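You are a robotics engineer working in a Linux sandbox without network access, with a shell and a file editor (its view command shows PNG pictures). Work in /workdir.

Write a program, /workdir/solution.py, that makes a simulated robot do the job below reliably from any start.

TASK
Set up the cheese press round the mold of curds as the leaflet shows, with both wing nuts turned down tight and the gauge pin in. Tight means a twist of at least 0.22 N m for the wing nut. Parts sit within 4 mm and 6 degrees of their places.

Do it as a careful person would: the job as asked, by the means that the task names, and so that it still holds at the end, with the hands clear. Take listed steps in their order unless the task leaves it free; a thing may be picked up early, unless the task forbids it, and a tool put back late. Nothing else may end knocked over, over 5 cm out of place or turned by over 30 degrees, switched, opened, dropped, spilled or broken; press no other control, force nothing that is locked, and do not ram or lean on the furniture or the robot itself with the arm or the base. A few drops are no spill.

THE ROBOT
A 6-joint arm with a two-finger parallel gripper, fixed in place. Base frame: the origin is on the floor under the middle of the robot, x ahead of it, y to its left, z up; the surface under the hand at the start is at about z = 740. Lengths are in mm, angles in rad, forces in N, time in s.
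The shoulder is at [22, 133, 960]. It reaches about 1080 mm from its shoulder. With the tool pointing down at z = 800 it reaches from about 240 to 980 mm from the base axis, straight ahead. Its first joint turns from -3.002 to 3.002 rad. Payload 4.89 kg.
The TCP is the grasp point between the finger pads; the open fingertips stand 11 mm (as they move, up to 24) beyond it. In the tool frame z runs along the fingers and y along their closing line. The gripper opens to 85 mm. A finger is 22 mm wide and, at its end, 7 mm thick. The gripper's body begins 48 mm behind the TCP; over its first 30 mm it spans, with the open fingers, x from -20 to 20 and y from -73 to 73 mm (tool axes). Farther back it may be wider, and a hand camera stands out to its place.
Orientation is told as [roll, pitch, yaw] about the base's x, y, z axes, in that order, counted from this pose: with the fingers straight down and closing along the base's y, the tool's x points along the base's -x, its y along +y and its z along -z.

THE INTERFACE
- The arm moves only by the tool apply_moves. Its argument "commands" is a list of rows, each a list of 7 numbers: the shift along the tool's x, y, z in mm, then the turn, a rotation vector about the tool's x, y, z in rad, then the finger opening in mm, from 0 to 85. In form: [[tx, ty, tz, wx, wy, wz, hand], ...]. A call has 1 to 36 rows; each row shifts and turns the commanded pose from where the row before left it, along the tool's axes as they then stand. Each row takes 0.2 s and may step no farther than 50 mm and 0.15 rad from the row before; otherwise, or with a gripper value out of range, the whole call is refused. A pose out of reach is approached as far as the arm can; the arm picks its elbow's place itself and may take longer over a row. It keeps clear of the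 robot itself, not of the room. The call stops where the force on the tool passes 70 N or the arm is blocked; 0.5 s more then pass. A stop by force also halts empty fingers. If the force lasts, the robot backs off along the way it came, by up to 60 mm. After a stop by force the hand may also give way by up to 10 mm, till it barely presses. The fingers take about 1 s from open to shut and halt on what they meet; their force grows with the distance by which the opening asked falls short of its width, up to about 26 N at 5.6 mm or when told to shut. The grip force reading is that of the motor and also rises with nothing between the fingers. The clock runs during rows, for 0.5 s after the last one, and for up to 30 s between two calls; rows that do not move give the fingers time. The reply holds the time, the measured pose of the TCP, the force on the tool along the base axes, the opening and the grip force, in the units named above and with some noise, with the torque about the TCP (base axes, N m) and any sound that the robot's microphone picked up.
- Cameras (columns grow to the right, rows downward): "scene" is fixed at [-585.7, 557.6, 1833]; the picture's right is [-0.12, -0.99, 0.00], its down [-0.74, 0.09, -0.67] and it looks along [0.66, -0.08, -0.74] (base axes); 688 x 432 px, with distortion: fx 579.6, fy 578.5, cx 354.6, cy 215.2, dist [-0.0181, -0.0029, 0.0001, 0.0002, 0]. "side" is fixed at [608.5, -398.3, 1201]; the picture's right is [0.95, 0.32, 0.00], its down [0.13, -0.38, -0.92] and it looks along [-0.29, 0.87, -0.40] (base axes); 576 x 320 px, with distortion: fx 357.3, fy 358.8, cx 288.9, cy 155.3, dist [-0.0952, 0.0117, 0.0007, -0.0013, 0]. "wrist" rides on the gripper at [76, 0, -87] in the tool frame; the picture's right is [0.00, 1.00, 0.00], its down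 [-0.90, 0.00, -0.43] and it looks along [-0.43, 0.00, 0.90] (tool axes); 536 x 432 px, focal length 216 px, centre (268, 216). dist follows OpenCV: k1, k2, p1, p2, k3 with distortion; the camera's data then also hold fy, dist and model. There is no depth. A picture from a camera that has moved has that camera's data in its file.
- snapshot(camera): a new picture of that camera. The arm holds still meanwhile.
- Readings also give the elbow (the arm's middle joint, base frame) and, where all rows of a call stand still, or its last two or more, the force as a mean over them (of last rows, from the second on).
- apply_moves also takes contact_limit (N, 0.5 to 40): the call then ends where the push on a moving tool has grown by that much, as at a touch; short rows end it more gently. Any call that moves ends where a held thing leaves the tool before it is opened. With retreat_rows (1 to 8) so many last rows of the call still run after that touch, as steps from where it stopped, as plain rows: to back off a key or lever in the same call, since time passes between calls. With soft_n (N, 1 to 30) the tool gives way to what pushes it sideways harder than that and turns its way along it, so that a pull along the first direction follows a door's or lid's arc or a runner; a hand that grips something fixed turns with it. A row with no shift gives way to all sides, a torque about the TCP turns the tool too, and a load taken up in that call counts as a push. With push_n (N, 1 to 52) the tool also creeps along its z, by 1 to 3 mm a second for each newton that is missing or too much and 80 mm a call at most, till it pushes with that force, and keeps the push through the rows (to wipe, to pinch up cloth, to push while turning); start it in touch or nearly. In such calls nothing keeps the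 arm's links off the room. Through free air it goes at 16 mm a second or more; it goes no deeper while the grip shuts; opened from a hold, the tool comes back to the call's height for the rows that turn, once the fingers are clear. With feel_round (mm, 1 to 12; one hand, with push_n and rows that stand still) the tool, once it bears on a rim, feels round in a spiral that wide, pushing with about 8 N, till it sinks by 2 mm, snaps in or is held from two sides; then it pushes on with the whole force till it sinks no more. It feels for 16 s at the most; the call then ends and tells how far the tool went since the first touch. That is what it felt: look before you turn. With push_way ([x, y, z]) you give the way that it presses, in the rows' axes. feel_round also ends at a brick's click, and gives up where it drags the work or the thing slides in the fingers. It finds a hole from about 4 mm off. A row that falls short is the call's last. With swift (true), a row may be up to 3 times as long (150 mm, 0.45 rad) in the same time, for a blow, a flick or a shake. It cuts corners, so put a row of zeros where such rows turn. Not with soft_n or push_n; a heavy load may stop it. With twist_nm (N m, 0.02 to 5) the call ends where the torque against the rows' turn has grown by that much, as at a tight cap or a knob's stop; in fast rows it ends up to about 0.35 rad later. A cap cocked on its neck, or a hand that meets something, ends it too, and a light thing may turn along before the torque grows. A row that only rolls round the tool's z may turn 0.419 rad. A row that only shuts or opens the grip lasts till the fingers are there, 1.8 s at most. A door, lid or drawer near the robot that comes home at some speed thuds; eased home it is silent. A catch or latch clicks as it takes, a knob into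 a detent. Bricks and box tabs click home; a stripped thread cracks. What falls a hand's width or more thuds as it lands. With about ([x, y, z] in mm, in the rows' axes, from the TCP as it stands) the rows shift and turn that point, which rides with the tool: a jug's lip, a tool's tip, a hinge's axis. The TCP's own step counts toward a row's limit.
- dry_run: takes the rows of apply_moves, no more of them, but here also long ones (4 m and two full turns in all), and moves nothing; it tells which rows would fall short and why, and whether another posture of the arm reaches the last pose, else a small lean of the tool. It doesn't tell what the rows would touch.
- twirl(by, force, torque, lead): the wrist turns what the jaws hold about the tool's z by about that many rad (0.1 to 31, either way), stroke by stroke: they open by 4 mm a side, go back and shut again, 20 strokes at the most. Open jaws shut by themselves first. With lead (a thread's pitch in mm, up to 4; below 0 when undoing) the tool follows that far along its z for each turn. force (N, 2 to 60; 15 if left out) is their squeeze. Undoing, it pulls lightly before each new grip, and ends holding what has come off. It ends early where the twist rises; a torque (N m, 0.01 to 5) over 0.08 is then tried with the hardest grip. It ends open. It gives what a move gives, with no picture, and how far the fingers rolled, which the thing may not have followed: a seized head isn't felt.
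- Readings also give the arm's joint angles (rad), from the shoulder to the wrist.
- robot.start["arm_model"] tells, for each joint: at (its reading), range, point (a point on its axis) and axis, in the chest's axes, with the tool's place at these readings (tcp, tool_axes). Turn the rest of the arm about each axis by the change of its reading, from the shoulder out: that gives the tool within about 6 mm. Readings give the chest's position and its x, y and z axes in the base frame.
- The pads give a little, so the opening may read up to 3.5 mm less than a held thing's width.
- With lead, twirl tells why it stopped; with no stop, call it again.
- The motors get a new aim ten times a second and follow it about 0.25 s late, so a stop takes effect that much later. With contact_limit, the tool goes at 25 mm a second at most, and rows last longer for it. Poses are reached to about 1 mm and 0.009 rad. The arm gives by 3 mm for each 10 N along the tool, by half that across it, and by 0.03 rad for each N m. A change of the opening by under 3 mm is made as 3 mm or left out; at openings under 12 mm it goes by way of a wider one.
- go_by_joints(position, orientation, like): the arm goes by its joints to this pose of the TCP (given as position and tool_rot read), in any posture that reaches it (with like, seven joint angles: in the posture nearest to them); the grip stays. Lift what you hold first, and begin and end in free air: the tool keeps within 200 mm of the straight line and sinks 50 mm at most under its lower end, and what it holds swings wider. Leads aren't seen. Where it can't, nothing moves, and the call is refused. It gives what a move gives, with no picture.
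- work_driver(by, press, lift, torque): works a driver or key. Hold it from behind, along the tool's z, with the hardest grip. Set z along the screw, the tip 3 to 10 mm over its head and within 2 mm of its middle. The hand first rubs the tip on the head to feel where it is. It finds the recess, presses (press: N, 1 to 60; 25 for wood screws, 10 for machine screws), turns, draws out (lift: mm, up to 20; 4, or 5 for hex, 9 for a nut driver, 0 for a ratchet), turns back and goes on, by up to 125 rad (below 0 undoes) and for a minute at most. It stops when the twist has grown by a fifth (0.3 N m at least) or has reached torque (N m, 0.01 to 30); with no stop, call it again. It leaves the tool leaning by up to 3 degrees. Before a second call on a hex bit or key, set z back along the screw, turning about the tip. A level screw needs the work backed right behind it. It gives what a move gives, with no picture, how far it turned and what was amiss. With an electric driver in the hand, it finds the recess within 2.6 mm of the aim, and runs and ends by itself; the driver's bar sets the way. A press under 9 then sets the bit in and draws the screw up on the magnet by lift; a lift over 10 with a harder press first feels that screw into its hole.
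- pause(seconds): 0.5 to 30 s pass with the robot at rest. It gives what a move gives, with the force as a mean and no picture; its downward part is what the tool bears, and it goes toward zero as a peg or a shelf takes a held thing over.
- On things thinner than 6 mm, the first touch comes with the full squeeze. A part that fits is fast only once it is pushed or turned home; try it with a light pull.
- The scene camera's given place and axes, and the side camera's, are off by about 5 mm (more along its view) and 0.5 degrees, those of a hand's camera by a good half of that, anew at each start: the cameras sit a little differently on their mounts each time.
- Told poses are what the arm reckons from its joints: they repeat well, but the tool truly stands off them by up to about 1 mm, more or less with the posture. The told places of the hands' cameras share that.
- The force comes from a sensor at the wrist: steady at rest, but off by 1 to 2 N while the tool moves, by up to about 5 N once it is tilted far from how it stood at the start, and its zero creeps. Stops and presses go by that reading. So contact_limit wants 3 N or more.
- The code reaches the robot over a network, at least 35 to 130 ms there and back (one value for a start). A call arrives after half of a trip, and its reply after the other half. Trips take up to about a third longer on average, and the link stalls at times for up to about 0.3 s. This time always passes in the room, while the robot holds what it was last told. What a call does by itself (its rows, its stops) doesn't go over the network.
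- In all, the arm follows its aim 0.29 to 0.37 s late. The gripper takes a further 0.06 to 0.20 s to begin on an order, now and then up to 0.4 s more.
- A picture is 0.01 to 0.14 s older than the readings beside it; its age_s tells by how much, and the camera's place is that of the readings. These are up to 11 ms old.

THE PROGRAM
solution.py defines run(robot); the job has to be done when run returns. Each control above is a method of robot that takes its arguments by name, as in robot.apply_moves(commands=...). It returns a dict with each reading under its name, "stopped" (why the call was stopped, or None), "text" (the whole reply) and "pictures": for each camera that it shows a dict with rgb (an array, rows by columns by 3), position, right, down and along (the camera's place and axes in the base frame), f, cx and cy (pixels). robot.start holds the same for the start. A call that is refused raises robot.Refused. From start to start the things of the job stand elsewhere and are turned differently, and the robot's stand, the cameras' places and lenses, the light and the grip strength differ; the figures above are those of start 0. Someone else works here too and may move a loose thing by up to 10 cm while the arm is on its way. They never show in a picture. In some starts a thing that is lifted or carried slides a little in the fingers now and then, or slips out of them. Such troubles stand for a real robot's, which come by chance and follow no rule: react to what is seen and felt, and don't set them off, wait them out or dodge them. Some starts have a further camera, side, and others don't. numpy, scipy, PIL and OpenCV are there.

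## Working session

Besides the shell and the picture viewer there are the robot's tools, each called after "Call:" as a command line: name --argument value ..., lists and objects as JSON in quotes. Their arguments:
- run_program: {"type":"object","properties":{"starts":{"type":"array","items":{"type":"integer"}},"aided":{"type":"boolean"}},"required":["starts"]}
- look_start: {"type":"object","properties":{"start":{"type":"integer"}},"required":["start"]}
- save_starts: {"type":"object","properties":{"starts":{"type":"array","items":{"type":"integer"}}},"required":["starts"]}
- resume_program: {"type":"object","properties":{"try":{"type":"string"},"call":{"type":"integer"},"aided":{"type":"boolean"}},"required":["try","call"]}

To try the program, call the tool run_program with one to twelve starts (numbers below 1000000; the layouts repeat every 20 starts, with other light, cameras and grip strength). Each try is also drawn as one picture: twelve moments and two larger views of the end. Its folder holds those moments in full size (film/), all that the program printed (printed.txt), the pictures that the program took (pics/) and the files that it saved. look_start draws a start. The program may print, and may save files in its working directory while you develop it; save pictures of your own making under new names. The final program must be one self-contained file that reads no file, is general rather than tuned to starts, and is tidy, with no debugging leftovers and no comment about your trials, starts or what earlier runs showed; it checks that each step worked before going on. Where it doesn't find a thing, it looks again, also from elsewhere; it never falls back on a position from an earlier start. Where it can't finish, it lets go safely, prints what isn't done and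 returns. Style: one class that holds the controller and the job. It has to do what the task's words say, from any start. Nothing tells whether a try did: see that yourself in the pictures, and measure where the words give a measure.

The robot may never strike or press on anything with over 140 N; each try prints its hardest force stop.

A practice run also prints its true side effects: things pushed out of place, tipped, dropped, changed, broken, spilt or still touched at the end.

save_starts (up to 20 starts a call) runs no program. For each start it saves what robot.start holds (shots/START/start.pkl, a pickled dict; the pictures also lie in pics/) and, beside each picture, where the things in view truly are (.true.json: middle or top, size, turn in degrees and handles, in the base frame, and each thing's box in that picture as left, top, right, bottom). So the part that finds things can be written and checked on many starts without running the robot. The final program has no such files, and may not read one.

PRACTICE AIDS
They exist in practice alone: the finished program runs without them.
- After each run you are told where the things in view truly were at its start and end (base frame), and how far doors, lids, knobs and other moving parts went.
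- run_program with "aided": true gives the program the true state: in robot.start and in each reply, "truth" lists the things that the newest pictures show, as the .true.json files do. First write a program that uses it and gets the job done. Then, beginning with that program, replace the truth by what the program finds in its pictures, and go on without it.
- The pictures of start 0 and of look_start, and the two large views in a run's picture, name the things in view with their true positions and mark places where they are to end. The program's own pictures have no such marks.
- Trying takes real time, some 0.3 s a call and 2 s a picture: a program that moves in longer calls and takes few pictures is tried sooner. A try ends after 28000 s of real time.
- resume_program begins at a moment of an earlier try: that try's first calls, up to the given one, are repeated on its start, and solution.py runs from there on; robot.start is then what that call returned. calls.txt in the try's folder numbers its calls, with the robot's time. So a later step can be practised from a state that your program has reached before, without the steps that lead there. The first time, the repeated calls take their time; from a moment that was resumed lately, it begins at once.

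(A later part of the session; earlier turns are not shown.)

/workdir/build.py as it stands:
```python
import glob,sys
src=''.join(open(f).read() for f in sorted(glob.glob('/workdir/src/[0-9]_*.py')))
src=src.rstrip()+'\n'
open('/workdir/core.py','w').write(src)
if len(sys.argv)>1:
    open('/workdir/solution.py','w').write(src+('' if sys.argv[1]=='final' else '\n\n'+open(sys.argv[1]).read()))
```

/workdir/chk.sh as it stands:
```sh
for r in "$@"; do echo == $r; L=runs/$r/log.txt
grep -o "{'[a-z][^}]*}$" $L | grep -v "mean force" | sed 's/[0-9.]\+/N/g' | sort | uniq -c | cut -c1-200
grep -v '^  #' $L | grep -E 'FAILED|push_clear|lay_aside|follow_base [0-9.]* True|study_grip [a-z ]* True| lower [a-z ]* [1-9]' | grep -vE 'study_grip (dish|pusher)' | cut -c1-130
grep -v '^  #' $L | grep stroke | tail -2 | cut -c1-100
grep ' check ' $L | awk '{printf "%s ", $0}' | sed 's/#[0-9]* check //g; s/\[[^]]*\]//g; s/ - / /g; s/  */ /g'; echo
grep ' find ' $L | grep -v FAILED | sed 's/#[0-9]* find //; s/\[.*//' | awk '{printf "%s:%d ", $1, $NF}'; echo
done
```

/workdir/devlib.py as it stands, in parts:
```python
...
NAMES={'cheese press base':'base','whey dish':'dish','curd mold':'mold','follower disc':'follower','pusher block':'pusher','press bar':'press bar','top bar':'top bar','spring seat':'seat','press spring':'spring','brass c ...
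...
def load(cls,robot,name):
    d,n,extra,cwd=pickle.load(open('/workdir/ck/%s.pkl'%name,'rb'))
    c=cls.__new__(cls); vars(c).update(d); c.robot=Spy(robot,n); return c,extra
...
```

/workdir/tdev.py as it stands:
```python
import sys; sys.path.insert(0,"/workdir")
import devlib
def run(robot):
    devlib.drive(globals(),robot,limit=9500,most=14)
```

View /workdir/runs/040_start207/film.png

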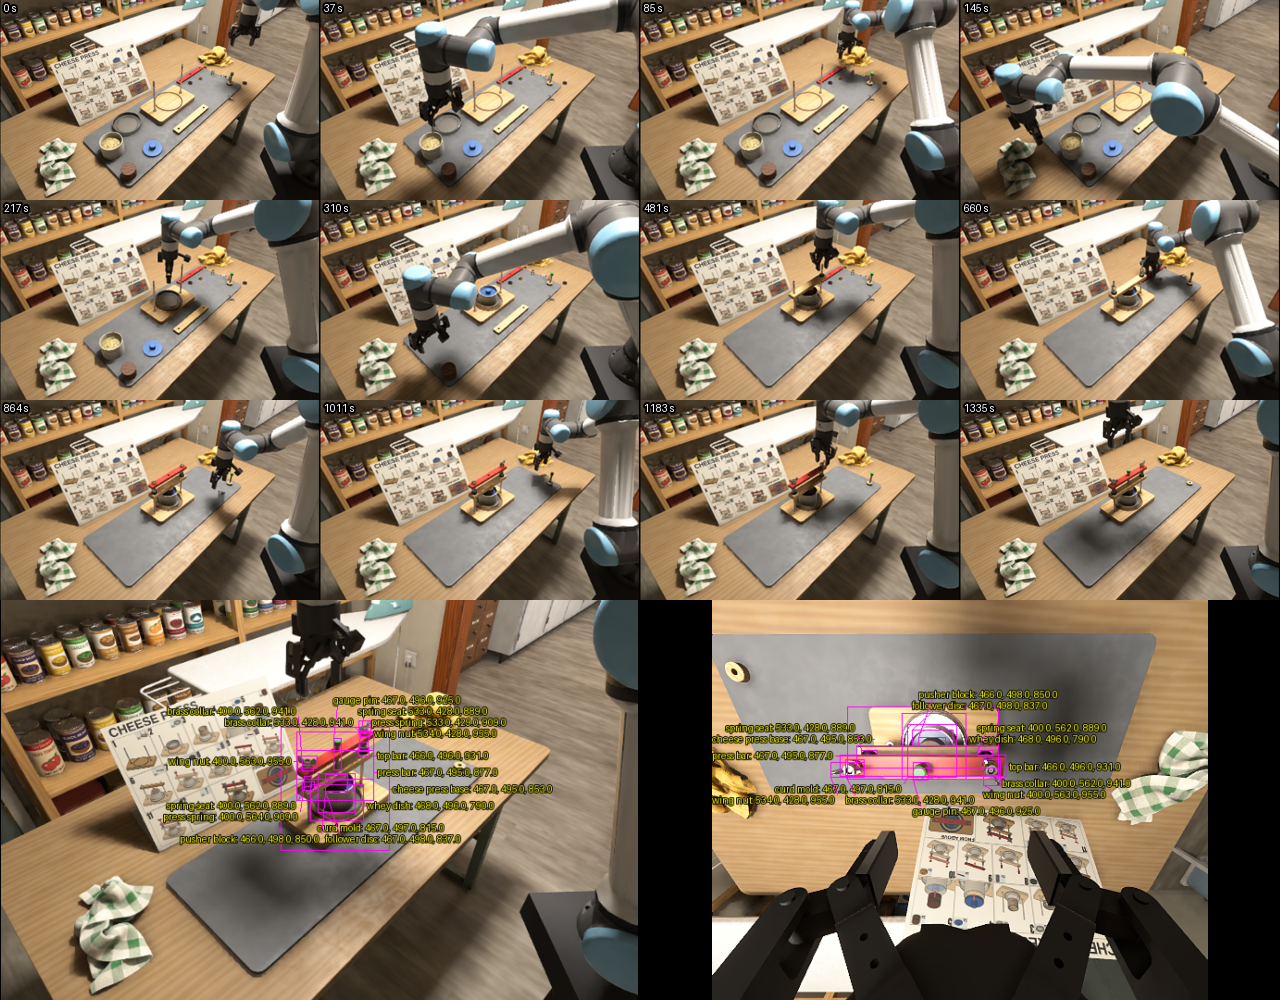

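```bash
cd /workdir && python3 build.py tdev.py
```

```text
(no output)
```

Call:
run_program --starts '[508,614,703,806]'

```text
start 508: the program ran to its end; ended at 1099 s after 584 calls; force stops 0; side effects: none; picture: runs/041_start508/film.png
truly, at the start (base frame, mm): cheese press base middle [467.0, 707.0, 853.0], turned -45.0 degrees; whey dish middle [336.0, 902.0, 763.0], turned -45.0 degrees; curd mold middle [194.0, 944.0, 784.0], turned -45.0 degrees; follower disc middle [223.0, 795.0, 766.0], turned -45.0 degrees; pusher block middle [78.0, 805.0, 768.0], turned -148.0 degrees; press bar middle [328.0, 636.0, 760.0], turned -61.0 degrees; top bar middle [728.0, 593.0, 758.0], turned 142.0 degrees; spring seat middle [709.0, 520.0, 756.0], turned 103.0 degrees; press spring middle [530.0, 431.0, 768.0], turned -178.0 degrees; brass collar middle [734.0, 423.0, 756.0], turned -150.0 degrees; spring seat middle [627.0, 271.0, 752.0], turned -3.0 degrees; press spring middle [559.0, 304.0, 749.0], turned -44.0 degrees; brass collar middle [764.0, 479.0, 756.0], turned -162.0 degrees; gauge pin middle [636.0, 346.0, 792.0], turned -45.0 degrees; wing nut middle [496.0, 488.0, 760.0], turned 71.0 degrees; wing nut middle [711.0, 362.0, 760.0], turned -135.0 degrees
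truly, at the end (base frame, mm): cheese press base middle [467.0, 707.0, 853.0], turned -45.0 degrees; whey dish middle [467.0, 706.0, 790.0], turned -52.0 degrees; curd mold middle [467.0, 707.0, 815.0], turned -30.0 degrees; follower disc middle [467.0, 706.0, 837.0], turned -54.0 degrees; pusher block middle [466.0, 706.0, 850.0], turned -158.0 degrees; press bar middle [467.0, 707.0, 877.0], turned -45.0 degrees; top bar middle [466.0, 706.0, 931.0], turned 135.0 degrees; spring seat middle [400.0, 774.0, 889.0], turned 155.0 degrees; press spring middle [400.0, 773.0, 909.0], turned -102.0 degrees; brass collar middle [534.0, 639.0, 941.0], turned -139.0 degrees; spring seat middle [534.0, 640.0, 889.0], turned 101.0 degrees; press spring middle [534.0, 640.0, 909.0], turned -73.0 degrees; brass collar middle [399.0, 774.0, 941.0], turned -106.0 degrees; gauge pin middle [466.0, 706.0, 925.0], turned 17.0 degrees; wing nut middle [400.0, 774.0, 955.0], turned 108.0 degrees; wing nut middle [534.0, 640.0, 955.0], turned 148.0 degrees
real 2924 s, cpu 89 s, setbacks []

start 614: the program ran to its end; ended at 1241 s after 677 calls; force stops 0; side effects: none; picture: runs/041_start614/film.png
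truly, at the start (base frame, mm): cheese press base middle [502.0, 530.0, 853.0], turned -45.0 degrees; whey dish middle [371.0, 725.0, 763.0], turned -45.0 degrees; curd mold middle [230.0, 767.0, 784.0], turned -45.0 degrees; follower disc middle [207.0, 527.0, 763.0], turned 91.0 degrees; pusher block middle [145.0, 633.0, 771.0], turned -91.0 degrees; press bar middle [395.0, 388.0, 760.0], turned 163.0 degrees; top bar middle [750.0, 380.0, 758.0], turned -48.0 degrees; spring seat middle [659.0, 378.0, 756.0], turned -127.0 degrees; press spring middle [674.0, 309.0, 768.0], turned -55.0 degrees; brass collar middle [806.0, 213.0, 744.0], turned 130.0 degrees; spring seat middle [553.0, 132.0, 744.0], turned -19.0 degrees; press spring middle [661.0, 128.0, 768.0], turned -67.0 degrees; brass collar middle [544.0, 287.0, 756.0], turned 132.0 degrees; gauge pin middle [672.0, 170.0, 792.0], turned -45.0 degrees; wing nut middle [597.0, 204.0, 760.0], turned -26.0 degrees; wing nut middle [849.0, 261.0, 749.0], turned 18.0 degrees
truly, at the end (base frame, mm): cheese press base middle [501.0, 530.0, 853.0], turned -45.0 degrees; whey dish middle [501.0, 532.0, 790.0], turned -110.0 degrees; curd mold middle [501.0, 531.0, 815.0], turned -48.0 degrees; follower disc middle [500.0, 531.0, 837.0], turned 107.0 degrees; pusher block middle [499.0, 531.0, 850.0], turned -95.0 degrees; press bar middle [501.0, 530.0, 877.0], turned 135.0 degrees; top bar middle [501.0, 531.0, 931.0], turned -45.0 degrees; spring seat middle [435.0, 598.0, 889.0], turned -121.0 degrees; press spring middle [434.0, 599.0, 909.0], turned -44.0 degrees; brass collar middle [568.0, 464.0, 941.0], turned 135.0 degrees; spring seat middle [568.0, 463.0, 889.0], turned 0.0 degrees; press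 spring middle [569.0, 464.0, 909.0], turned -47.0 degrees; brass collar middle [434.0, 598.0, 941.0], turned 148.0 degrees; gauge pin middle [502.0, 531.0, 925.0], turned -42.0 degrees; wing nut middle [569.0, 463.0, 955.0], turned 117.0 degrees; wing nut middle [434.0, 598.0, 955.0], turned 88.0 degrees
real 3639 s, cpu 136 s, setbacks ['stopped in row 11: the held thing left the tool; the command']

start 703: the program ran to its end; ended at 1211 s after 631 calls; force stops 0; side effects: none; picture: runs/041_start703/film.png
truly, at the start (base frame, mm): cheese press base middle [431.0, 601.0, 853.0], turned -45.0 degrees; whey dish middle [300.0, 796.0, 763.0], turned -45.0 degrees; curd mold middle [159.0, 838.0, 784.0], turned -45.0 degrees; follower disc middle [123.0, 615.0, 764.0], turned -55.0 degrees; pusher block middle [215.0, 685.0, 771.0], turned -34.0 degrees; press bar middle [325.0, 495.0, 760.0], turned -45.0 degrees; top bar middle [696.0, 456.0, 758.0], turned -45.0 degrees; spring seat middle [675.0, 273.0, 756.0], turned -72.0 degrees; press spring middle [641.0, 451.0, 768.0], turned -60.0 degrees; brass collar middle [643.0, 165.0, 744.0], turned -133.0 degrees; spring seat middle [422.0, 264.0, 744.0], turned -75.0 degrees; press spring middle [576.0, 486.0, 768.0], turned 93.0 degrees; brass collar middle [679.0, 209.0, 744.0], turned -56.0 degrees; gauge pin middle [601.0, 241.0, 792.0], turned -45.0 degrees; wing nut middle [438.0, 324.0, 760.0], turned -14.0 degrees; wing nut middle [516.0, 332.0, 760.0], turned -132.0 degrees
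truly, at the end (base frame, mm): cheese press base middle [431.0, 601.0, 853.0], turned -45.0 degrees; whey dish middle [431.0, 602.0, 790.0], turned -46.0 degrees; curd mold middle [429.0, 602.0, 815.0], turned -38.0 degrees; follower disc middle [429.0, 601.0, 837.0], turned -54.0 degrees; pusher block middle [430.0, 602.0, 850.0], turned -27.0 degrees; press bar middle [431.0, 601.0, 877.0], turned -45.0 degrees; top bar middle [431.0, 603.0, 931.0], turned -45.0 degrees; spring seat middle [497.0, 534.0, 889.0], turned -58.0 degrees; press spring middle [497.0, 535.0, 909.0], turned -51.0 degrees; brass collar middle [497.0, 535.0, 941.0], turned -120.0 degrees; spring seat middle [364.0, 668.0, 889.0], turned -85.0 degrees; press spring middle [363.0, 668.0, 909.0], turned 135.0 degrees; brass collar middle [364.0, 669.0, 941.0], turned -47.0 degrees; gauge pin middle [431.0, 602.0, 925.0], turned -15.0 degrees; wing nut middle [364.0, 668.0, 955.0], turned 129.0 degrees; wing nut middle [498.0, 534.0, 955.0], turned -173.0 degrees
real 3207 s, cpu 103 s, setbacks ['stopped in row 11: the held thing left the tool; the command', 'stopped in row 5: the held thing left the tool; the commande']

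start 806: the program ran to its end; ended at 1744 s after 850 calls; force stops 0; side effects: none; picture: runs/041_start806/film.png
truly, at the start (base frame, mm): cheese press base middle [431.0, 530.0, 853.0], turned -45.0 degrees; whey dish middle [300.0, 725.0, 763.0], turned -45.0 degrees; curd mold middle [159.0, 767.0, 784.0], turned -45.0 degrees; follower disc middle [155.0, 562.0, 766.0], turned 155.0 degrees; pusher block middle [66.0, 637.0, 771.0], turned -40.0 degrees; press bar middle [308.0, 442.0, 760.0], turned -49.0 degrees; top bar middle [696.0, 386.0, 758.0], turned -45.0 degrees; spring seat middle [580.0, 272.0, 756.0], turned 5.0 degrees; press spring middle [673.0, 141.0, 749.0], turned 44.0 degrees; brass collar middle [476.0, 165.0, 744.0], turned 173.0 degrees; spring seat middle [749.0, 234.0, 744.0], turned -63.0 degrees; press spring middle [649.0, 297.0, 768.0], turned -19.0 degrees; brass collar middle [423.0, 255.0, 751.0], turned -15.0 degrees; gauge pin middle [601.0, 170.0, 792.0], turned -45.0 degrees; wing nut middle [640.0, 221.0, 760.0], turned -127.0 degrees; wing nut middle [601.0, 113.0, 760.0], turned -58.0 degrees
truly, at the end (base frame, mm): cheese press base middle [431.0, 531.0, 853.0], turned -45.0 degrees; whey dish middle [431.0, 532.0, 790.0], turned -117.0 degrees; curd mold middle [429.0, 532.0, 815.0], turned -52.0 degrees; follower disc middle [428.0, 533.0, 837.0], turned 115.0 degrees; pusher block middle [428.0, 532.0, 850.0], turned -61.0 degrees; press bar middle [432.0, 531.0, 877.0], turned -45.0 degrees; top bar middle [430.0, 530.0, 931.0], turned -45.0 degrees; spring seat middle [364.0, 598.0, 889.0], turned 15.0 degrees; press spring middle [498.0, 464.0, 909.0], turned 135.0 degrees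; brass collar middle [498.0, 463.0, 941.0], turned 156.0 degrees; spring seat middle [498.0, 464.0, 889.0], turned -52.0 degrees; press spring middle [364.0, 599.0, 909.0], turned 48.0 degrees; brass collar middle [364.0, 598.0, 941.0], turned 25.0 degrees; gauge pin middle [431.0, 531.0, 925.0], turned 32.0 degrees; wing nut middle [364.0, 598.0, 955.0], turned 161.0 degrees; wing nut middle [498.0, 464.0, 955.0], turned 139.0 degrees
real 4150 s, cpu 305 s, setbacks ['stopped in row 4: the held thing left the tool; the commande', 'stopped in row 14: the held thing left the tool; the command', 'the spring is nowhere to be seen', 'no free way for the arm']
```

```bash
cd /workdir; bash chk.sh 041_start508 041_start614 041_start703 041_start806 2>&1 | cut -c1-260
```

```text
== 041_start508
      1 {'out of reach, approached as far as the arm can': 'row N (row N: joint N at its end (N is at the shoulder); short by N mm and N rad)'}
#214 lower seat 1 5.72 [-0.57  0.16  0.  ]
#383 lower collar 1 1.62 [-0.8   0.59  0.  ]
#542 stroke -1.08 0.78 1.00 32.21 True
#555 stroke -1.79 0.56 0.95 32.01 True
dish 0.64 0.51 mold 0.75 0.64 follower 0.68 0.42 pusher 0.71 0.59 press bar 0.85 0.75 seat 0.74 0.64 seat 0.72 0.62 spring 0.50 0.35 spring 0.46 0.33 top bar 0.86 0.76 collar 0.71 0.48 collar 0.74 0.51 nut 0.59 0.48 nut 0.58 0.37 pin 0.64 0.54 
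dish:538 mold:439 follower:165 pusher:117 press:455 seat:73 seat:77 spring:64 spring:110 top:450 collar:79 collar:86 nut:65 nut:56 pin:81 
== 041_start614
      1 {'heard': 'thud'}
#79 aim FAILED[stopped in row 11: the held thing left the tool; the commanded pose is now the measured one] dish 0 [-0.01  0.   -1
#79 advance FAILED[stopped in row 11: the held thing left the tool; the commanded pose is now the measured one] dish 197.80 333.43
#239 lower press bar 5 1.07 [-0.14 -0.89  1.  ]
#409 lower collar 1 2.71 [-0.08 -1.14  0.  ]
#439 lower collar 1 1.60 [-0.74 -0.51  0.  ]
#670 lower pin 1 1.18 [-0.67  1.06  0.  ]
#624 stroke -1.45 0.50 1.02 31.96 True
#645 stroke -1.49 1.34 1.30 32.82 True
dish 0.57 0.40 mold 0.69 0.58 follower 0.65 0.40 pusher 0.76 0.65 press bar 0.83 0.65 seat 0.68 0.60 seat 0.70 0.61 spring 0.44 0.31 spring 0.44 0.31 top bar 0.78 0.69 collar 0.65 0.56 collar 0.67 0.40 nut 0.56 0.44 nut 0.51 0.40 pin 0.60 0.49 
dish:488 dish:493 mold:317 follower:193 pusher:90 press:459 seat:78 seat:70 spring:94 spring:95 top:435 collar:62 collar:79 nut:46 nut:60 pin:81 
== 041_start703
      2 {'heard': 'thud'}
#298 lower spring 2 -1.01 [1.21 0.76 0.  ]
#377 aim FAILED[stopped in row 11: the held thing left the tool; the commanded pose is now the measured one] collar 1.50 [ 0.  0. 
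#377 advance FAILED[stopped in row 11: the held thing left the tool; the commanded pose is now the measured one] collar 711.80 133
#401 aim FAILED[stopped in row 5: the held thing left the tool; the commanded pose is now the measured one] collar 1.50 [-0. -0. -
#401 advance FAILED[stopped in row 5: the held thing left the tool; the commanded pose is now the measured one] collar 754.20 1424
#591 stroke -2.88 0.86 1.24 32.28 True
#603 stroke -1.24 0.53 1.33 31.94 True
dish 0.65 0.44 mold 0.72 0.62 follower 0.67 0.38 pusher 0.75 0.65 press bar 0.85 0.75 seat 0.68 0.59 seat 0.73 0.63 spring 0.53 0.40 spring 0.48 0.35 top bar 0.84 0.74 collar 0.66 0.57 collar 0.63 0.45 nut 0.52 0.22 nut 0.57 0.48 pin 0.65 0.55 
dish:485 mold:344 follower:195 pusher:98 press:475 seat:76 seat:82 spring:101 spring:96 top:511 collar:67 collar:69 collar:79 collar:88 nut:59 nut:69 pin:80 
== 041_start806
      1 {'heard': 'thud'}
#118 aim FAILED[stopped in row 4: the held thing left the tool; the commanded pose is now the measured one] follower 0 [ 0.  0. -1
#118 advance FAILED[stopped in row 4: the held thing left the tool; the commanded pose is now the measured one] follower 207.10 36
#204 lower press bar 1 -0.24 [ 0.47 -0.53  0.  ]
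#266 lower seat 1 1.08 [-0.88 -0.76  0.  ]
#320 aim FAILED[stopped in row 14: the held thing left the tool; the commanded pose is now the measured one] spring 0 [ 0. -0. -1.
#320 advance FAILED[stopped in row 14: the held thing left the tool; the commanded pose is now the measured one] spring 553.90 101
#417 find FAILED[the spring is nowhere to be seen] spring ? ? ? axis ? - False
#417 take FAILED[the spring is nowhere to be seen] spring ? ?
#417 advance FAILED[the spring is nowhere to be seen] spring 848.90 1614.27 180.25
#503 aim FAILED[no free way for the arm] spring 0 [ 0.25  0.43 -0.87]
#503 advance FAILED[no free way for the arm] spring 1108.30 2109.60 276.81
#509 lay_aside spring [563.79 352.02 752.01] True
#621 lower collar 2 3.45 [ 1.14 -1.27  0.  ]
#701 lay_aside nut [654.7  267.38 752.01] False
#742 lower nut 2 2.09 [-1.33  0.58  0.  ]
#809 stroke -1.93 0.58 0.98 32.02 True
#821 stroke -1.79 0.54 1.20 32.00 True
dish 0.63 0.48 mold 0.72 0.62 follower 0.70 0.60 pusher 0.75 0.65 press bar 0.88 0.78 seat 0.69 0.60 seat 0.71 0.61 spring 0.50 0.39 spring 0.48 0.36 top bar 0.86 0.76 collar 0.70 0.60 collar 0.70 0.59 nut 0.60 0.49 nut 0.61 0.29 pin 0.61 0.51 
dish:459 mold:358 follower:162 follower:157 pusher:104 press:469 seat:72 seat:80 spring:62 spring:117 spring:110 spring:101 top:498 collar:82 collar:61 nut:77 nut:69 nut:81 pin:81 
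```

```bash
cd /workdir && grep -v "^  #" runs/041_start806/log.txt | cut -c1-200 | sed -n 1,150p
```

```text
#13 calibrate_camera 740.02 [430.22 531.35 778.02] [-1.6   3.86 -3.7 ] (0.78 0.84 0.78 0.74)
#29 scan [431.  15.] (seat collar nut)
#35 scan [287. -78.] (collar nut)
#41 scan [ 290. -225.] ()
#41 survey [ -1.07 -35.13 -26.01] () ((spring - ev59 t90) (seat - ev75 t0) (nut - ev78 t90) (pin - ev74 t0) (nut - ev81 t90) (spring - ev136 t0) (collar - ev77 t0) (top bar - ev416 t0) (seat - ev78 t0
#41 advance dish 89.70 167.74 32.47
#47 find dish 0.61 459.39 [298.92 725.43 763.01] axis 1.00 - True
#52 reach 9.00 9.00 False [-0.32  0.32 -0.3 ]
#54 pick dish z [-0.  0. -1.] seen 0.64 w 4 2.40 grip [ 0.07 63.5  22.52]
#54 take dish 0 0.02
#56 study_grip dish False False 0.54 0.65 [ 0.25 -0.38  0.09] [-0.19  0.14  2.46] [ 0.1   0.14 -0.  ]
#56 shows_press True 917.91
#58 study_grip dish False False 0.60 0.69 [ 0.34 -0.6   0.07] [-0.16 -0.    2.43] [ 0.14  0.33 -0.  ]
#58 shows_press True 452.95
#58 study_slot 0.64 [[ 0.21 -0.4  -0.03]] 0.00
#58 aim dish 0 [ 0.01  0.01 -1.  ]
#63 tap [431. 468.] 7 -1.50 (0.68 [ 0.26 -0.2 ])
#63 lower dish 0 0.68 [0.18 0.12 0.  ]
#69 check dish 0.63 0.48 [ 0.45 -0.   -1.6 ] [ 0.75  0.18 11.67] -
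#69 advance dish 141.60 253.88 35.85
#75 scan [-360.  -25.] ()
#81 find mold 0.71 358.25 [137.65 688.31 784.51] axis 1.00 - True
#87 reach 44.50 44.50 False [-0.66 -0.67  0.39]
#89 pick mold z [-0.  0. -1.] seen 0.73 w 4 3.90 grip [ -0.44 -43.5   36.21]
#89 take mold 0 0.00
#91 study_grip mold False False 0.68 0.77 [1.11 0.98 0.21] [0.9  0.53 1.43] [-0.28 -0.29 -0.  ]
#91 shows_press True 1239.16
#93 study_grip mold False False 0.71 0.78 [1.16 1.06 0.23] [0.95 0.65 1.29] [-0.4  -0.29 -0.  ]
#93 shows_press True 805.13
#93 study_slot 0.57 [[-0.77 -0.93  0.  ]] 0.00
#93 aim mold 0 [ 0.01 -0.01 -1.  ]
#97 tap [388. 542.] 7 -1.50 (1.04 [0.33 0.1 ])
#97 lower mold 0 1.04 [-0.35 -0.32  0.  ]
#103 check mold 0.72 0.62 [ 0.42  0.73 -0.07] [-0.1  -0.39 37.  ] -
#103 advance mold 186.20 326.49 38.10
#109 find follower 0.64 162.12 [153.68 562.23 766.51] axis 1.00 - True
#115 reach 12.62 11.50 False [ 0.08 -0.47 -1.33]
#117 pick follower z [-0.  0. -1.] seen 0.62 w 25 26.10 grip [-0.38  0.   20.18]
#117 take follower 0 0.14
#118 aim FAILED[stopped in row 4: the held thing left the tool; the commanded pose is now the measured one] follower 0 [ 0.  0. -1.]
#118 advance FAILED[stopped in row 4: the held thing left the tool; the commanded pose is now the measured one] follower 207.10 360.30 39.28
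#120 recover ?
#126 find follower 0.63 157.26 [153.56 563.58 766.51] axis 1.00 - True
#132 reach 12.62 11.50 False [ 0.51 -0.15 -0.04]
#134 pick follower z [ 0.  0. -1.] seen 0.60 w 25 26.10 grip [-0.12 -0.   21.47]
#134 take follower 0 0.14
#136 study_grip follower False False 0.59 0.66 [0.04 0.15 0.02] [0.47 0.1  1.49] [-0.19 -1.71 -0.01]
#136 shows_press True 1490.98
#138 study_grip follower False False 0.61 0.65 [0.   0.16 0.03] [0.29 0.14 1.69] [-0.11 -1.64 -0.  ]
#138 shows_press True 1248.46
#138 study_slot 0.65 [[-0.18 -0.41  0.  ]] 0.00
#138 aim follower 0 [ 0.01  0.01 -1.  ]
#143 tap [430. 531.] 29 -1.50 (1.29 [0.32 0.44])
#143 lower follower 0 1.29 [0.16 0.49 0.  ]
#149 check follower 0.70 0.60 [-1.1   0.57 -0.95] [-1.02 -0.79 58.7 ] -
#149 advance follower 252.80 439.57 41.25
#155 find pusher 0.67 104.62 [ 64.63 637.41 771.01] axis 1.00 - True
#161 reach 23.93 21.00 False [ 0.39  0.19 -0.44]
#163 pick pusher z [-0.  0. -1.] seen 0.66 w 54 53.70 grip [ 0.25  0.   22.25]
#163 take pusher 0 0.01
#165 study_grip pusher True False 0.60 0.79 [0.21 0.01 0.03] [-0.01 -0.    1.85] [ 0.25 -0.67  0.  ]
#167 study_grip pusher False False 0.78 0.78 [0.01 0.02 0.  ] [ 0.02  0.02 -0.01] [0.08 0.01 0.  ]
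#167 shows_press True 1635.35
#169 study_grip pusher False False 0.75 0.75 [ 0.13  0.11 -0.01] [ 0.17  0.11 -0.07] [0.01 0.2  0.  ]
#169 shows_press True 1239.27
#169 study_slot 0.69 [[-0.47  0.58  0.  ]] 0.00
#169 aim pusher 0 [-0.01 -0.01 -1.  ]
#173 tap [430. 532.] 23 -1.50 (-0.42 [0.01 0.06])
#173 lower pusher 0 -0.42 [ 0.06 -0.37  0.  ]
#179 check pusher 0.75 0.65 [ 0.01 -0.51 -0.41] [-0.61 -0.45 73.  ] -
#179 advance pusher 297.80 524.11 43.41
#185 find press bar 0.88 469.20 [306.62 442.5  760.01] axis 1.00 - True
#191 reach 3.63 2.00 False [-0.08  0.73  0.25]
#193 pick press bar z [-0.  0. -1.] seen 0.86 w 34 33.90 grip [ 0.68  0.   17.87]
#193 take press bar 0 0.20
#195 study_grip press bar False False 0.72 0.79 [0.83 0.01 0.06] [1.13 0.03 1.4 ] [ 0.01  0.11 -0.05]
#195 shows_press True 649.06
#195 study_slot 0.67 [[ 0.92 -0.02 -0.  ] [-0.06  0.06 -0.  ]] -0.19
#195 aim press bar 0 [ 0. -0. -1.]
#199 tap [430. 533.] 88 -1.50 (83.46 [ 0.53 -0.1 ])
#204 tap [430. 532.] 87.46 -1.50 (-0.24 [ 0.08 -0.53])
#204 lower press bar 1 -0.24 [ 0.47 -0.53  0.  ]
#210 check press bar 0.88 0.78 [ 0.57 -0.48 -0.97] [  1.04   0.38 100.  ] -
#210 advance press bar 353.80 627.38 45.99
#216 find seat 0.71 72.78 [748.45 235.31 744.02] axis 1.00 - True
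#223 reach 1.78 0.60 True [-0.22 -0.2  -0.86]
#225 pick seat z [-0. -0. -1.] seen 0.57 w 25.60 25.50 grip [ 3.91  0.   20.09]
#225 take seat 0 0.52
#227 study_grip seat False False 0.69 0.69 [-0.7  -0.01  0.  ] [-1.07  0.01  0.57] [ 0.  -0.4  0. ]
#227 shows_press True 1171.83
#227 study_slot 0.69 [[-0.05 -0.34 -0.  ]] 0.00
#227 aim seat 1.50 [-0.  0. -1.]
#233 tap [500. 462.] 72 1.50 (2.09 [-0.14  0.13])
#233 lower seat 0 2.09 [-0.36 -0.4   0.  ]
#239 check seat 0.69 0.60 [ 0.92  0.17 -0.55] [ 95.73   0.5  112.  ] -
#239 advance seat 408.80 725.05 48.24
#245 find seat 0.76 80.80 [579.09 272.41 756.01] axis 1.00 - True
#253 reach 1.78 0.60 True [ 0.01 -0.71 -0.85]
#255 pick seat z [-0. -0. -1.] seen 0.66 w 25.60 25.20 grip [-0.26  0.   20.08]
#255 take seat 0 0.00
#257 study_grip seat False False 0.66 0.67 [-0.06  0.04  0.01] [-0.53  0.04  0.7 ] [0.01 0.65 0.  ]
#257 shows_press True 1672.07
#257 study_slot 0.68 [[1.27 0.61 0.  ]] 0.00
#257 aim seat 1.50 [ 0.  0. -1.]
#261 tap [364. 599.] 72 1.50 (67.08 [-0.01 -0.32])
#266 tap [363. 598.] 71.08 1.50 (1.08 [0.55 0.13])
#266 lower seat 1 1.08 [-0.88 -0.76  0.  ]
#272 check seat 0.71 0.61 [-0.82 -0.43  0.11] [-94.82   0.45 112.  ] -
#272 advance seat 465.80 845.87 51.34
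#278 find spring 0.46 62.74 [672.19 141.38 748.52] axis 0.00 - True
#285 reach 1.26 0.60 True [-0.61  0.31 -0.94]
#287 pick spring z [-0.19  0.18 -0.97] seen 0.45 w 17 17.10 grip [ 3.51 -0.   19.52]
#287 take spring 0 1.23
#289 study_grip spring False False 0.57 0.56 [-0.36 -0.01 -0.01] [-5.67 -0.12  5.36] [  0.03 -11.18  -0.08]
#289 shows_press False -13.84
#293 follow_base 0.74 False
#295 study_grip spring False False 0.58 0.58 [-0.54 -0.04  0.  ] [-0.82 -0.05  0.41] [ 0.01 -0.42 -0.05]
#295 study_slot 0.52 [[ 0. -0. -0.]] 0.00
#295 aim spring 0 [ 0.84  0.49 -0.26]
#300 tap [482. 455.] 64 -1.50 (-0.84 [0.9  0.77])
#300 lower spring 0 -0.84 [ 0.09 -0.3   0.  ]
#306 check spring 0.50 0.39 [-0.16  0.98 -0.33] [ 94.2    0.58 132.  ] -
#306 advance spring 529.50 963.46 55.46
#312 find spring 0.61 117.99 [648.12 298.03 768.01] axis 1.00 - True
#317 reach 13.69 13.00 False [-0.61 -0.49 -0.01]
#319 pick spring z [-0. -0. -1.] seen 0.58 w 17 17.70 grip [-0.81 -0.   21.87]
#319 take spring 0 0.00
#320 aim FAILED[stopped in row 14: the held thing left the tool; the commanded pose is now the measured one] spring 0 [ 0. -0. -1.]
#320 advance FAILED[stopped in row 14: the held thing left the tool; the commanded pose is now the measured one] spring 553.90 1012.74 58.31
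#322 recover ?
#328 scan [51. -5.] (spring)
#344 scan [-451.  135.] (spring)
#350 scan [-139.    3.] (spring)
#356 scan [482. 135.] (spring)
#362 scan [ 473. -135.] (spring)
#368 scan [-421.  -48.] (spring)
#374 scan [485.  75.] (spring)
#380 scan [-526.   75.] (spring)
#386 scan [-463. -165.] (spring)
#392 scan [-481.  135.] (spring)
#398 scan [-541.  -18.] (spring)
#405 scan [533.  -3.] (spring)
#411 scan [530.  48.] (spring)
#417 scan [539. 120.] (spring)
#417 find FAILED[the spring is nowhere to be seen] spring ? ? ? axis ? - False
#417 take FAILED[the spring is nowhere to be seen] spring ? ?
#417 advance FAILED[the spring is nowhere to be seen] spring 848.90 1614.27 180.25
#419 recover ?
#435 scan [-139.    3.] (spring)
#441 scan [-454.  135.] (spring)
```

```bash
cd /workdir && grep -v "^  #" runs/041_start806/log.txt | cut -c1-200 | sed -n 150,200p; cat > o43.py <<'EOF'
import pickle,glob,numpy as np,sys
from devlib import NAMES
np.set_printoptions(precision=1,suppress=True,linewidth=220)
for f in sorted(glob.glob('runs/03[0-2]_*/looks.pkl')):
    L=pickle.load(open(f,'rb')); print(f); last={}
    base=None
    for l in L:
        T={NAMES.get(x['name']):x for x in (l['truth'] or [])}
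        if 'base' in T: base=np.array(T['base']['centre'])
        row={k:(np.array(T[k]['centre'])-base)[:2]@np.array([[.707,.707],[-.707,.707]]) for k in ('dish','mold','follower','pusher') if k in T and base is not None}
        row={k:v for k,v in row.items() if np.linalg.norm(v)<10}
        ch={k:v for k,v in row.items() if k not in last or np.linalg.norm(v-last[k])>0.5}
        if ch: print('   #%d %s z%.0f'%(l['n'],l['by'],l['place'][2]),ch)
        last.update(ch)
EOF
python3 o43.py 2>&1 | head -90
```

```text
#441 scan [-454.  135.] (spring)
#447 scan [-139.   42.] (spring)
#453 scan [-541.   -0.] (spring)
#459 scan [ 293. -144.] (spring)
#465 scan [539.  -6.] (spring)
#471 scan [488.  72.] (spring)
#477 scan [482. 135.] (spring)
#483 scan [-421. -162.] (spring)
#489 scan [122.  -9.] ()
#495 find spring 0.57 110.57 [513.38 437.74 794.22] axis 1.00 - True
#501 reach 9.75 8.99 False [ 0.61 -0.25 -0.28]
#503 pick spring z [-0.1   0.48 -0.87] seen 0.54 w 17 18.00 grip [ 1.55  0.   21.2 ]
#503 take spring 0 1.22
#503 aim FAILED[no free way for the arm] spring 0 [ 0.25  0.43 -0.87]
#503 advance FAILED[no free way for the arm] spring 1108.30 2109.60 276.81
#509 lay_aside spring [563.79 352.02 752.01] True
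#509 recover ?
#515 find spring 0.57 101.92 [563.86 352.24 768.01] axis 1.00 - True
#521 reach 13.69 13.00 False [ 0.11 -0.15  0.09]
#523 pick spring z [-0. -0. -1.] seen 0.51 w 17 17.70 grip [ 0.11 -0.   21.89]
#523 take spring 0 0.00
#525 study_grip spring False False 0.56 0.58 [ 0.34 -0.08 -0.  ] [ 0.9  -0.11 -0.56] [ 0.19  0.78 -0.  ]
#525 shows_press True 1575.12
#525 study_slot 0.54 [[ 0.89 -0.42  0.  ]] 0.00
#525 aim spring 0 [-0.    0.01 -1.  ]
#531 tap [364. 598.] 64 -1.50 (-0.90 [0.37 1.06])
#531 lower spring 0 -0.90 [ 0.25 -0.19  0.  ]
#537 check spring 0.48 0.36 [ 0.32  1.26 -0.16] [-94.74   1.45 132.  ] -
#537 advance spring 1166.60 2238.68 281.86
#543 find top bar 0.87 498.65 [695.37 386.44 758.01] axis 1.00 - True
#551 reach 2.29 1.00 True [ 0.04 -0.52 -1.31]
#553 pick top bar z [ 0.  0. -1.] seen 0.78 w 28 27.90 grip [ 0.33  0.   17.98]
#553 take top bar 0 0.24
#555 study_grip top bar False False 0.71 0.73 [-0.71 -0.    0.04] [-0.84 -0.01  0.73] [ 0.02 -0.38  0.29]
#555 shows_press True 577.17
#555 study_slot 0.00 [[ 0.33 -0.19 -0.  ] [ 0.    0.    0.  ]] -0.03
#555 aim top bar 0 [-0.01  0.01 -1.  ]
#559 tap [430. 531.] 32 -1.50 (-0.14 [-0.46  0.27])
#559 lower top bar 0 -0.14 [-0.3  -0.34  0.  ]
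#565 check top bar 0.86 0.76 [-0.92  0.34 -1.2 ] [ -0.71  -0.36 154.  ] -
#565 advance top bar 1215.10 2338.22 283.85
#571 find collar 0.83 82.45 [475.7  165.58 744.02] axis 1.00 - True
#579 reach 1.56 0.60 True [ 0.12  0.46 -1.11]
#581 pick collar z [-0. -0. -1.] seen 0.64 w 21.60 21.90 grip [ 0.46  0.   20.08]
#581 take collar 0 0.07
#583 study_grip collar False False 0.63 0.66 [-0.2  -0.11 -0.  ] [ 0.36 -0.08 -0.99] [-0.09  3.82  0.01]
#583 shows_press True 1860.89
#583 study_slot 0.51 [[0.87 0.2  0.  ]] 0.00
#583 aim collar 1.50 [ 0.  0. -1.]
#586 tap [498. 465.] 20 1.50 (1.81 [ 0.4 -0.7])
#586 lower collar 0 1.81 [-0.45  0.24  0.  ]
runs/030_start34/looks.pkl
   #122 check z790 {'dish': array([0.7, 0.7])}
   #150 check z816 {'dish': array([0. , 1.4]), 'mold': array([-0.7,  2.1])}
   #177 check z837 {'dish': array([0.7, 0.7]), 'mold': array([0. , 1.4]), 'follower': array([0. , 1.4])}
   #222 check z852 {'dish': array([0. , 1.4]), 'follower': array([-1.4,  1.4]), 'pusher': array([-1.4,  1.4])}
   #253 check z879 {'dish': array([0.7, 0.7])}
   #280 check z891 {'dish': array([0. , 1.4])}
   #356 check z911 {'dish': array([0.7, 0.7])}
runs/030_start47/looks.pkl
   #91 check z790 {'dish': array([-1.4,  1.4])}
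   #120 check z815 {'dish': array([-0.7,  0.7]), 'mold': array([-0.7, -0.7])}
   #148 check z837 {'follower': array([-0.7,  0.7])}
   #177 check z851 {'follower': array([-0.7, -0.7]), 'pusher': array([-1.4, -1.4])}
   #285 check z890 {'dish': array([0. , 1.4]), 'mold': array([ 0.7, -0.7]), 'pusher': array([-0.7, -0.7])}
   #509 overview z752 {'follower': array([0., 0.])}
   #852 check z961 {'pusher': array([ 0. , -1.4])}
   #939 find z825 {'mold': array([0., 0.]), 'pusher': array([-0.7, -0.7])}
runs/030_start48/looks.pkl
   #83 check z790 {'dish': array([0., 0.])}
   #111 check z815 {'mold': array([ 0.7, -0.7])}
   #138 check z837 {'follower': array([ 0. , -1.4])}
   #165 check z851 {'pusher': array([ 0. , -1.4])}
   #210 check z878 {'dish': array([1.4, 0. ]), 'follower': array([ 1.4, -1.4]), 'pusher': array([ 0.7, -0.7])}
   #555 check z961 {'mold': array([ 1.4, -1.4]), 'follower': array([ 0.7, -2.1]), 'pusher': array([ 0.7, -2.1])}
   #642 find z825 {'dish': array([0.7, 0.7]), 'mold': array([ 0.7, -0.7]), 'pusher': array([ 0. , -1.4])}
runs/030_start58/looks.pkl
   #83 check z790 {'dish': array([0., 0.])}
   #111 check z816 {'mold': array([-0.7,  0.7])}
   #139 check z837 {'follower': array([-0.7,  0.7])}
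   #169 check z852 {'pusher': array([-0.7, -0.7])}
runs/031_start32/looks.pkl
   #74 check z790 {'dish': array([-1.4,  0. ])}
   #102 check z816 {'mold': array([-2.8, -1.4])}
   #130 check z837 {'follower': array([-2.8, -1.4])}
   #158 check z852 {'follower': array([-3.5, -2.1]), 'pusher': array([-2.8, -2.8])}
   #452 check z961 {'pusher': array([-4.2, -2.8])}
   #508 check z961 {'pusher': array([-3.5, -3.5])}
   #531 find z960 {'dish': array([-2.1, -0.7]), 'mold': array([-3.5, -0.7]), 'follower': array([-4.2, -1.4]), 'pusher': array([-4.2, -2.8])}
runs/031_start39/looks.pkl
   #84 check z790 {'dish': array([0.7, 0.7])}
   #111 check z815 {'mold': array([0., 0.])}
   #140 check z837 {'follower': array([0. , 1.4])}
   #167 check z851 {'pusher': array([-0.7,  0.7])}
   #500 check z961 {'dish': array([1.4, 0. ]), 'mold': array([1.4, 0. ]), 'follower': array([2.1, 0.7]), 'pusher': array([1.4, 0. ])}
   #583 find z825 {'dish': array([0.7, 0.7]), 'mold': array([ 0.7, -0.7]), 'follower': array([0.7, 0.7]), 'pusher': array([0.7, 0.7])}
runs/031_start41/looks.pkl
   #83 check z791 {'dish': array([0., 0.])}
   #111 check z816 {'mold': array([-0.7, -0.7])}
   #140 check z838 {'mold': array([0., 0.]), 'follower': array([ 0. , -1.4])}
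   #168 check z852 {'follower': array([ 0.7, -0.7]), 'pusher': array([ 0.7, -0.7])}
   #241 check z879 {'dish': array([-0.7,  0.7]), 'mold': array([-0.7,  0.7]), 'pusher': array([1.4, 0. ])}
   #404 check z933 {'follower': array([0., 0.])}
   #601 check z962 {'dish': array([0., 0.]), 'mold': array([0., 0.]), 'follower': array([ 0.7, -0.7]), 'pusher': array([ 2.1, -0.7])}
   #695 find z826 {'dish': array([-0.7, -0.7]), 'mold': array([-0.7, -0.7]), 'follower': array([ 0. , -1.4]), 'pusher': array([ 0.7, -0.7])}
runs/031_start78/looks.pkl
   #71 check z791 {'dish': array([-0.7, -0.7])}
   #100 check z817 {'mold': array([0., 0.])}
   #128 check z838 {'follower': array([0.7, 0.7])}
   #157 check z853 {'follower': array([0. , 1.4]), 'pusher': array([-0.7,  0.7])}
   #462 check z962 {'pusher': array([0. , 1.4])}
   #484 find z762 {'pusher': array([-0.7,  0.7])}
runs/032_start43/looks.pkl
   #72 check z791 {'dish': array([1.4, 0. ])}
   #101 check z816 {'mold': array([0.7, 0.7])}
   #128 check z838 {'follower': array([ 0.7, -0.7])}
   #157 check z852 {'follower': array([0.7, 0.7]), 'pusher': array([0. , 1.4])}
   #198 check z879 {'dish': array([ 1.4, -1.4]), 'follower': array([0., 0.]), 'pusher': array([-0.7,  0.7])}
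runs/032_start54/looks.pkl
   #95 check z790 {'dish': array([-1.4,  1.4])}
   #128 check z815 {'mold': array([-1.4,  0. ])}
   #156 check z837 {'follower': array([-0.7,  0.7])}
   #187 check z851 {'pusher': array([-1.4,  1.4])}
   #213 check z878 {'pusher': array([-2.1,  0.7])}
   #325 check z910 {'pusher': array([-1.4,  1.4])}
   #504 check z961 {'dish': array([-0.7,  0.7]), 'mold': array([-0.7, -0.7]), 'follower': array([0., 0.]), 'pusher': array([-0.7,  0.7])}
runs/032_start60/looks.pkl
   #77 check z791 {'dish': array([-0.7, -0.7])}
   #103 check z816 {'mold': array([-0.7, -0.7])}
   #131 check z838 {'follower': array([-0.7, -0.7])}
   #161 check z852 {'pusher': array([-1.4,  0. ])}
   #207 check z879 {'dish': array([ 0. , -1.4]), 'mold': array([0., 0.]), 'follower': array([0., 0.]), 'pusher': array([0., 0.])}
   #237 check z891 {'follower': array([-0.7, -0.7]), 'pusher': array([-0.7,  0.7])}
   #377 check z943 {'pusher': array([0., 0.])}
   #404 check z943 {'pusher': array([-0.7,  0.7])}
   #461 check z961 {'pusher': array([-1.4,  0. ])}
   #614 find z826 {'dish': array([-0.7, -0.7])}
runs/032_start86/looks.pkl
   #88 check z790 {'dish': array([-0.7,  0.7])}
   #117 check z816 {'mold': array([0., 0.])}
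   #145 check z837 {'follower': array([-0.7,  0.7])}
```

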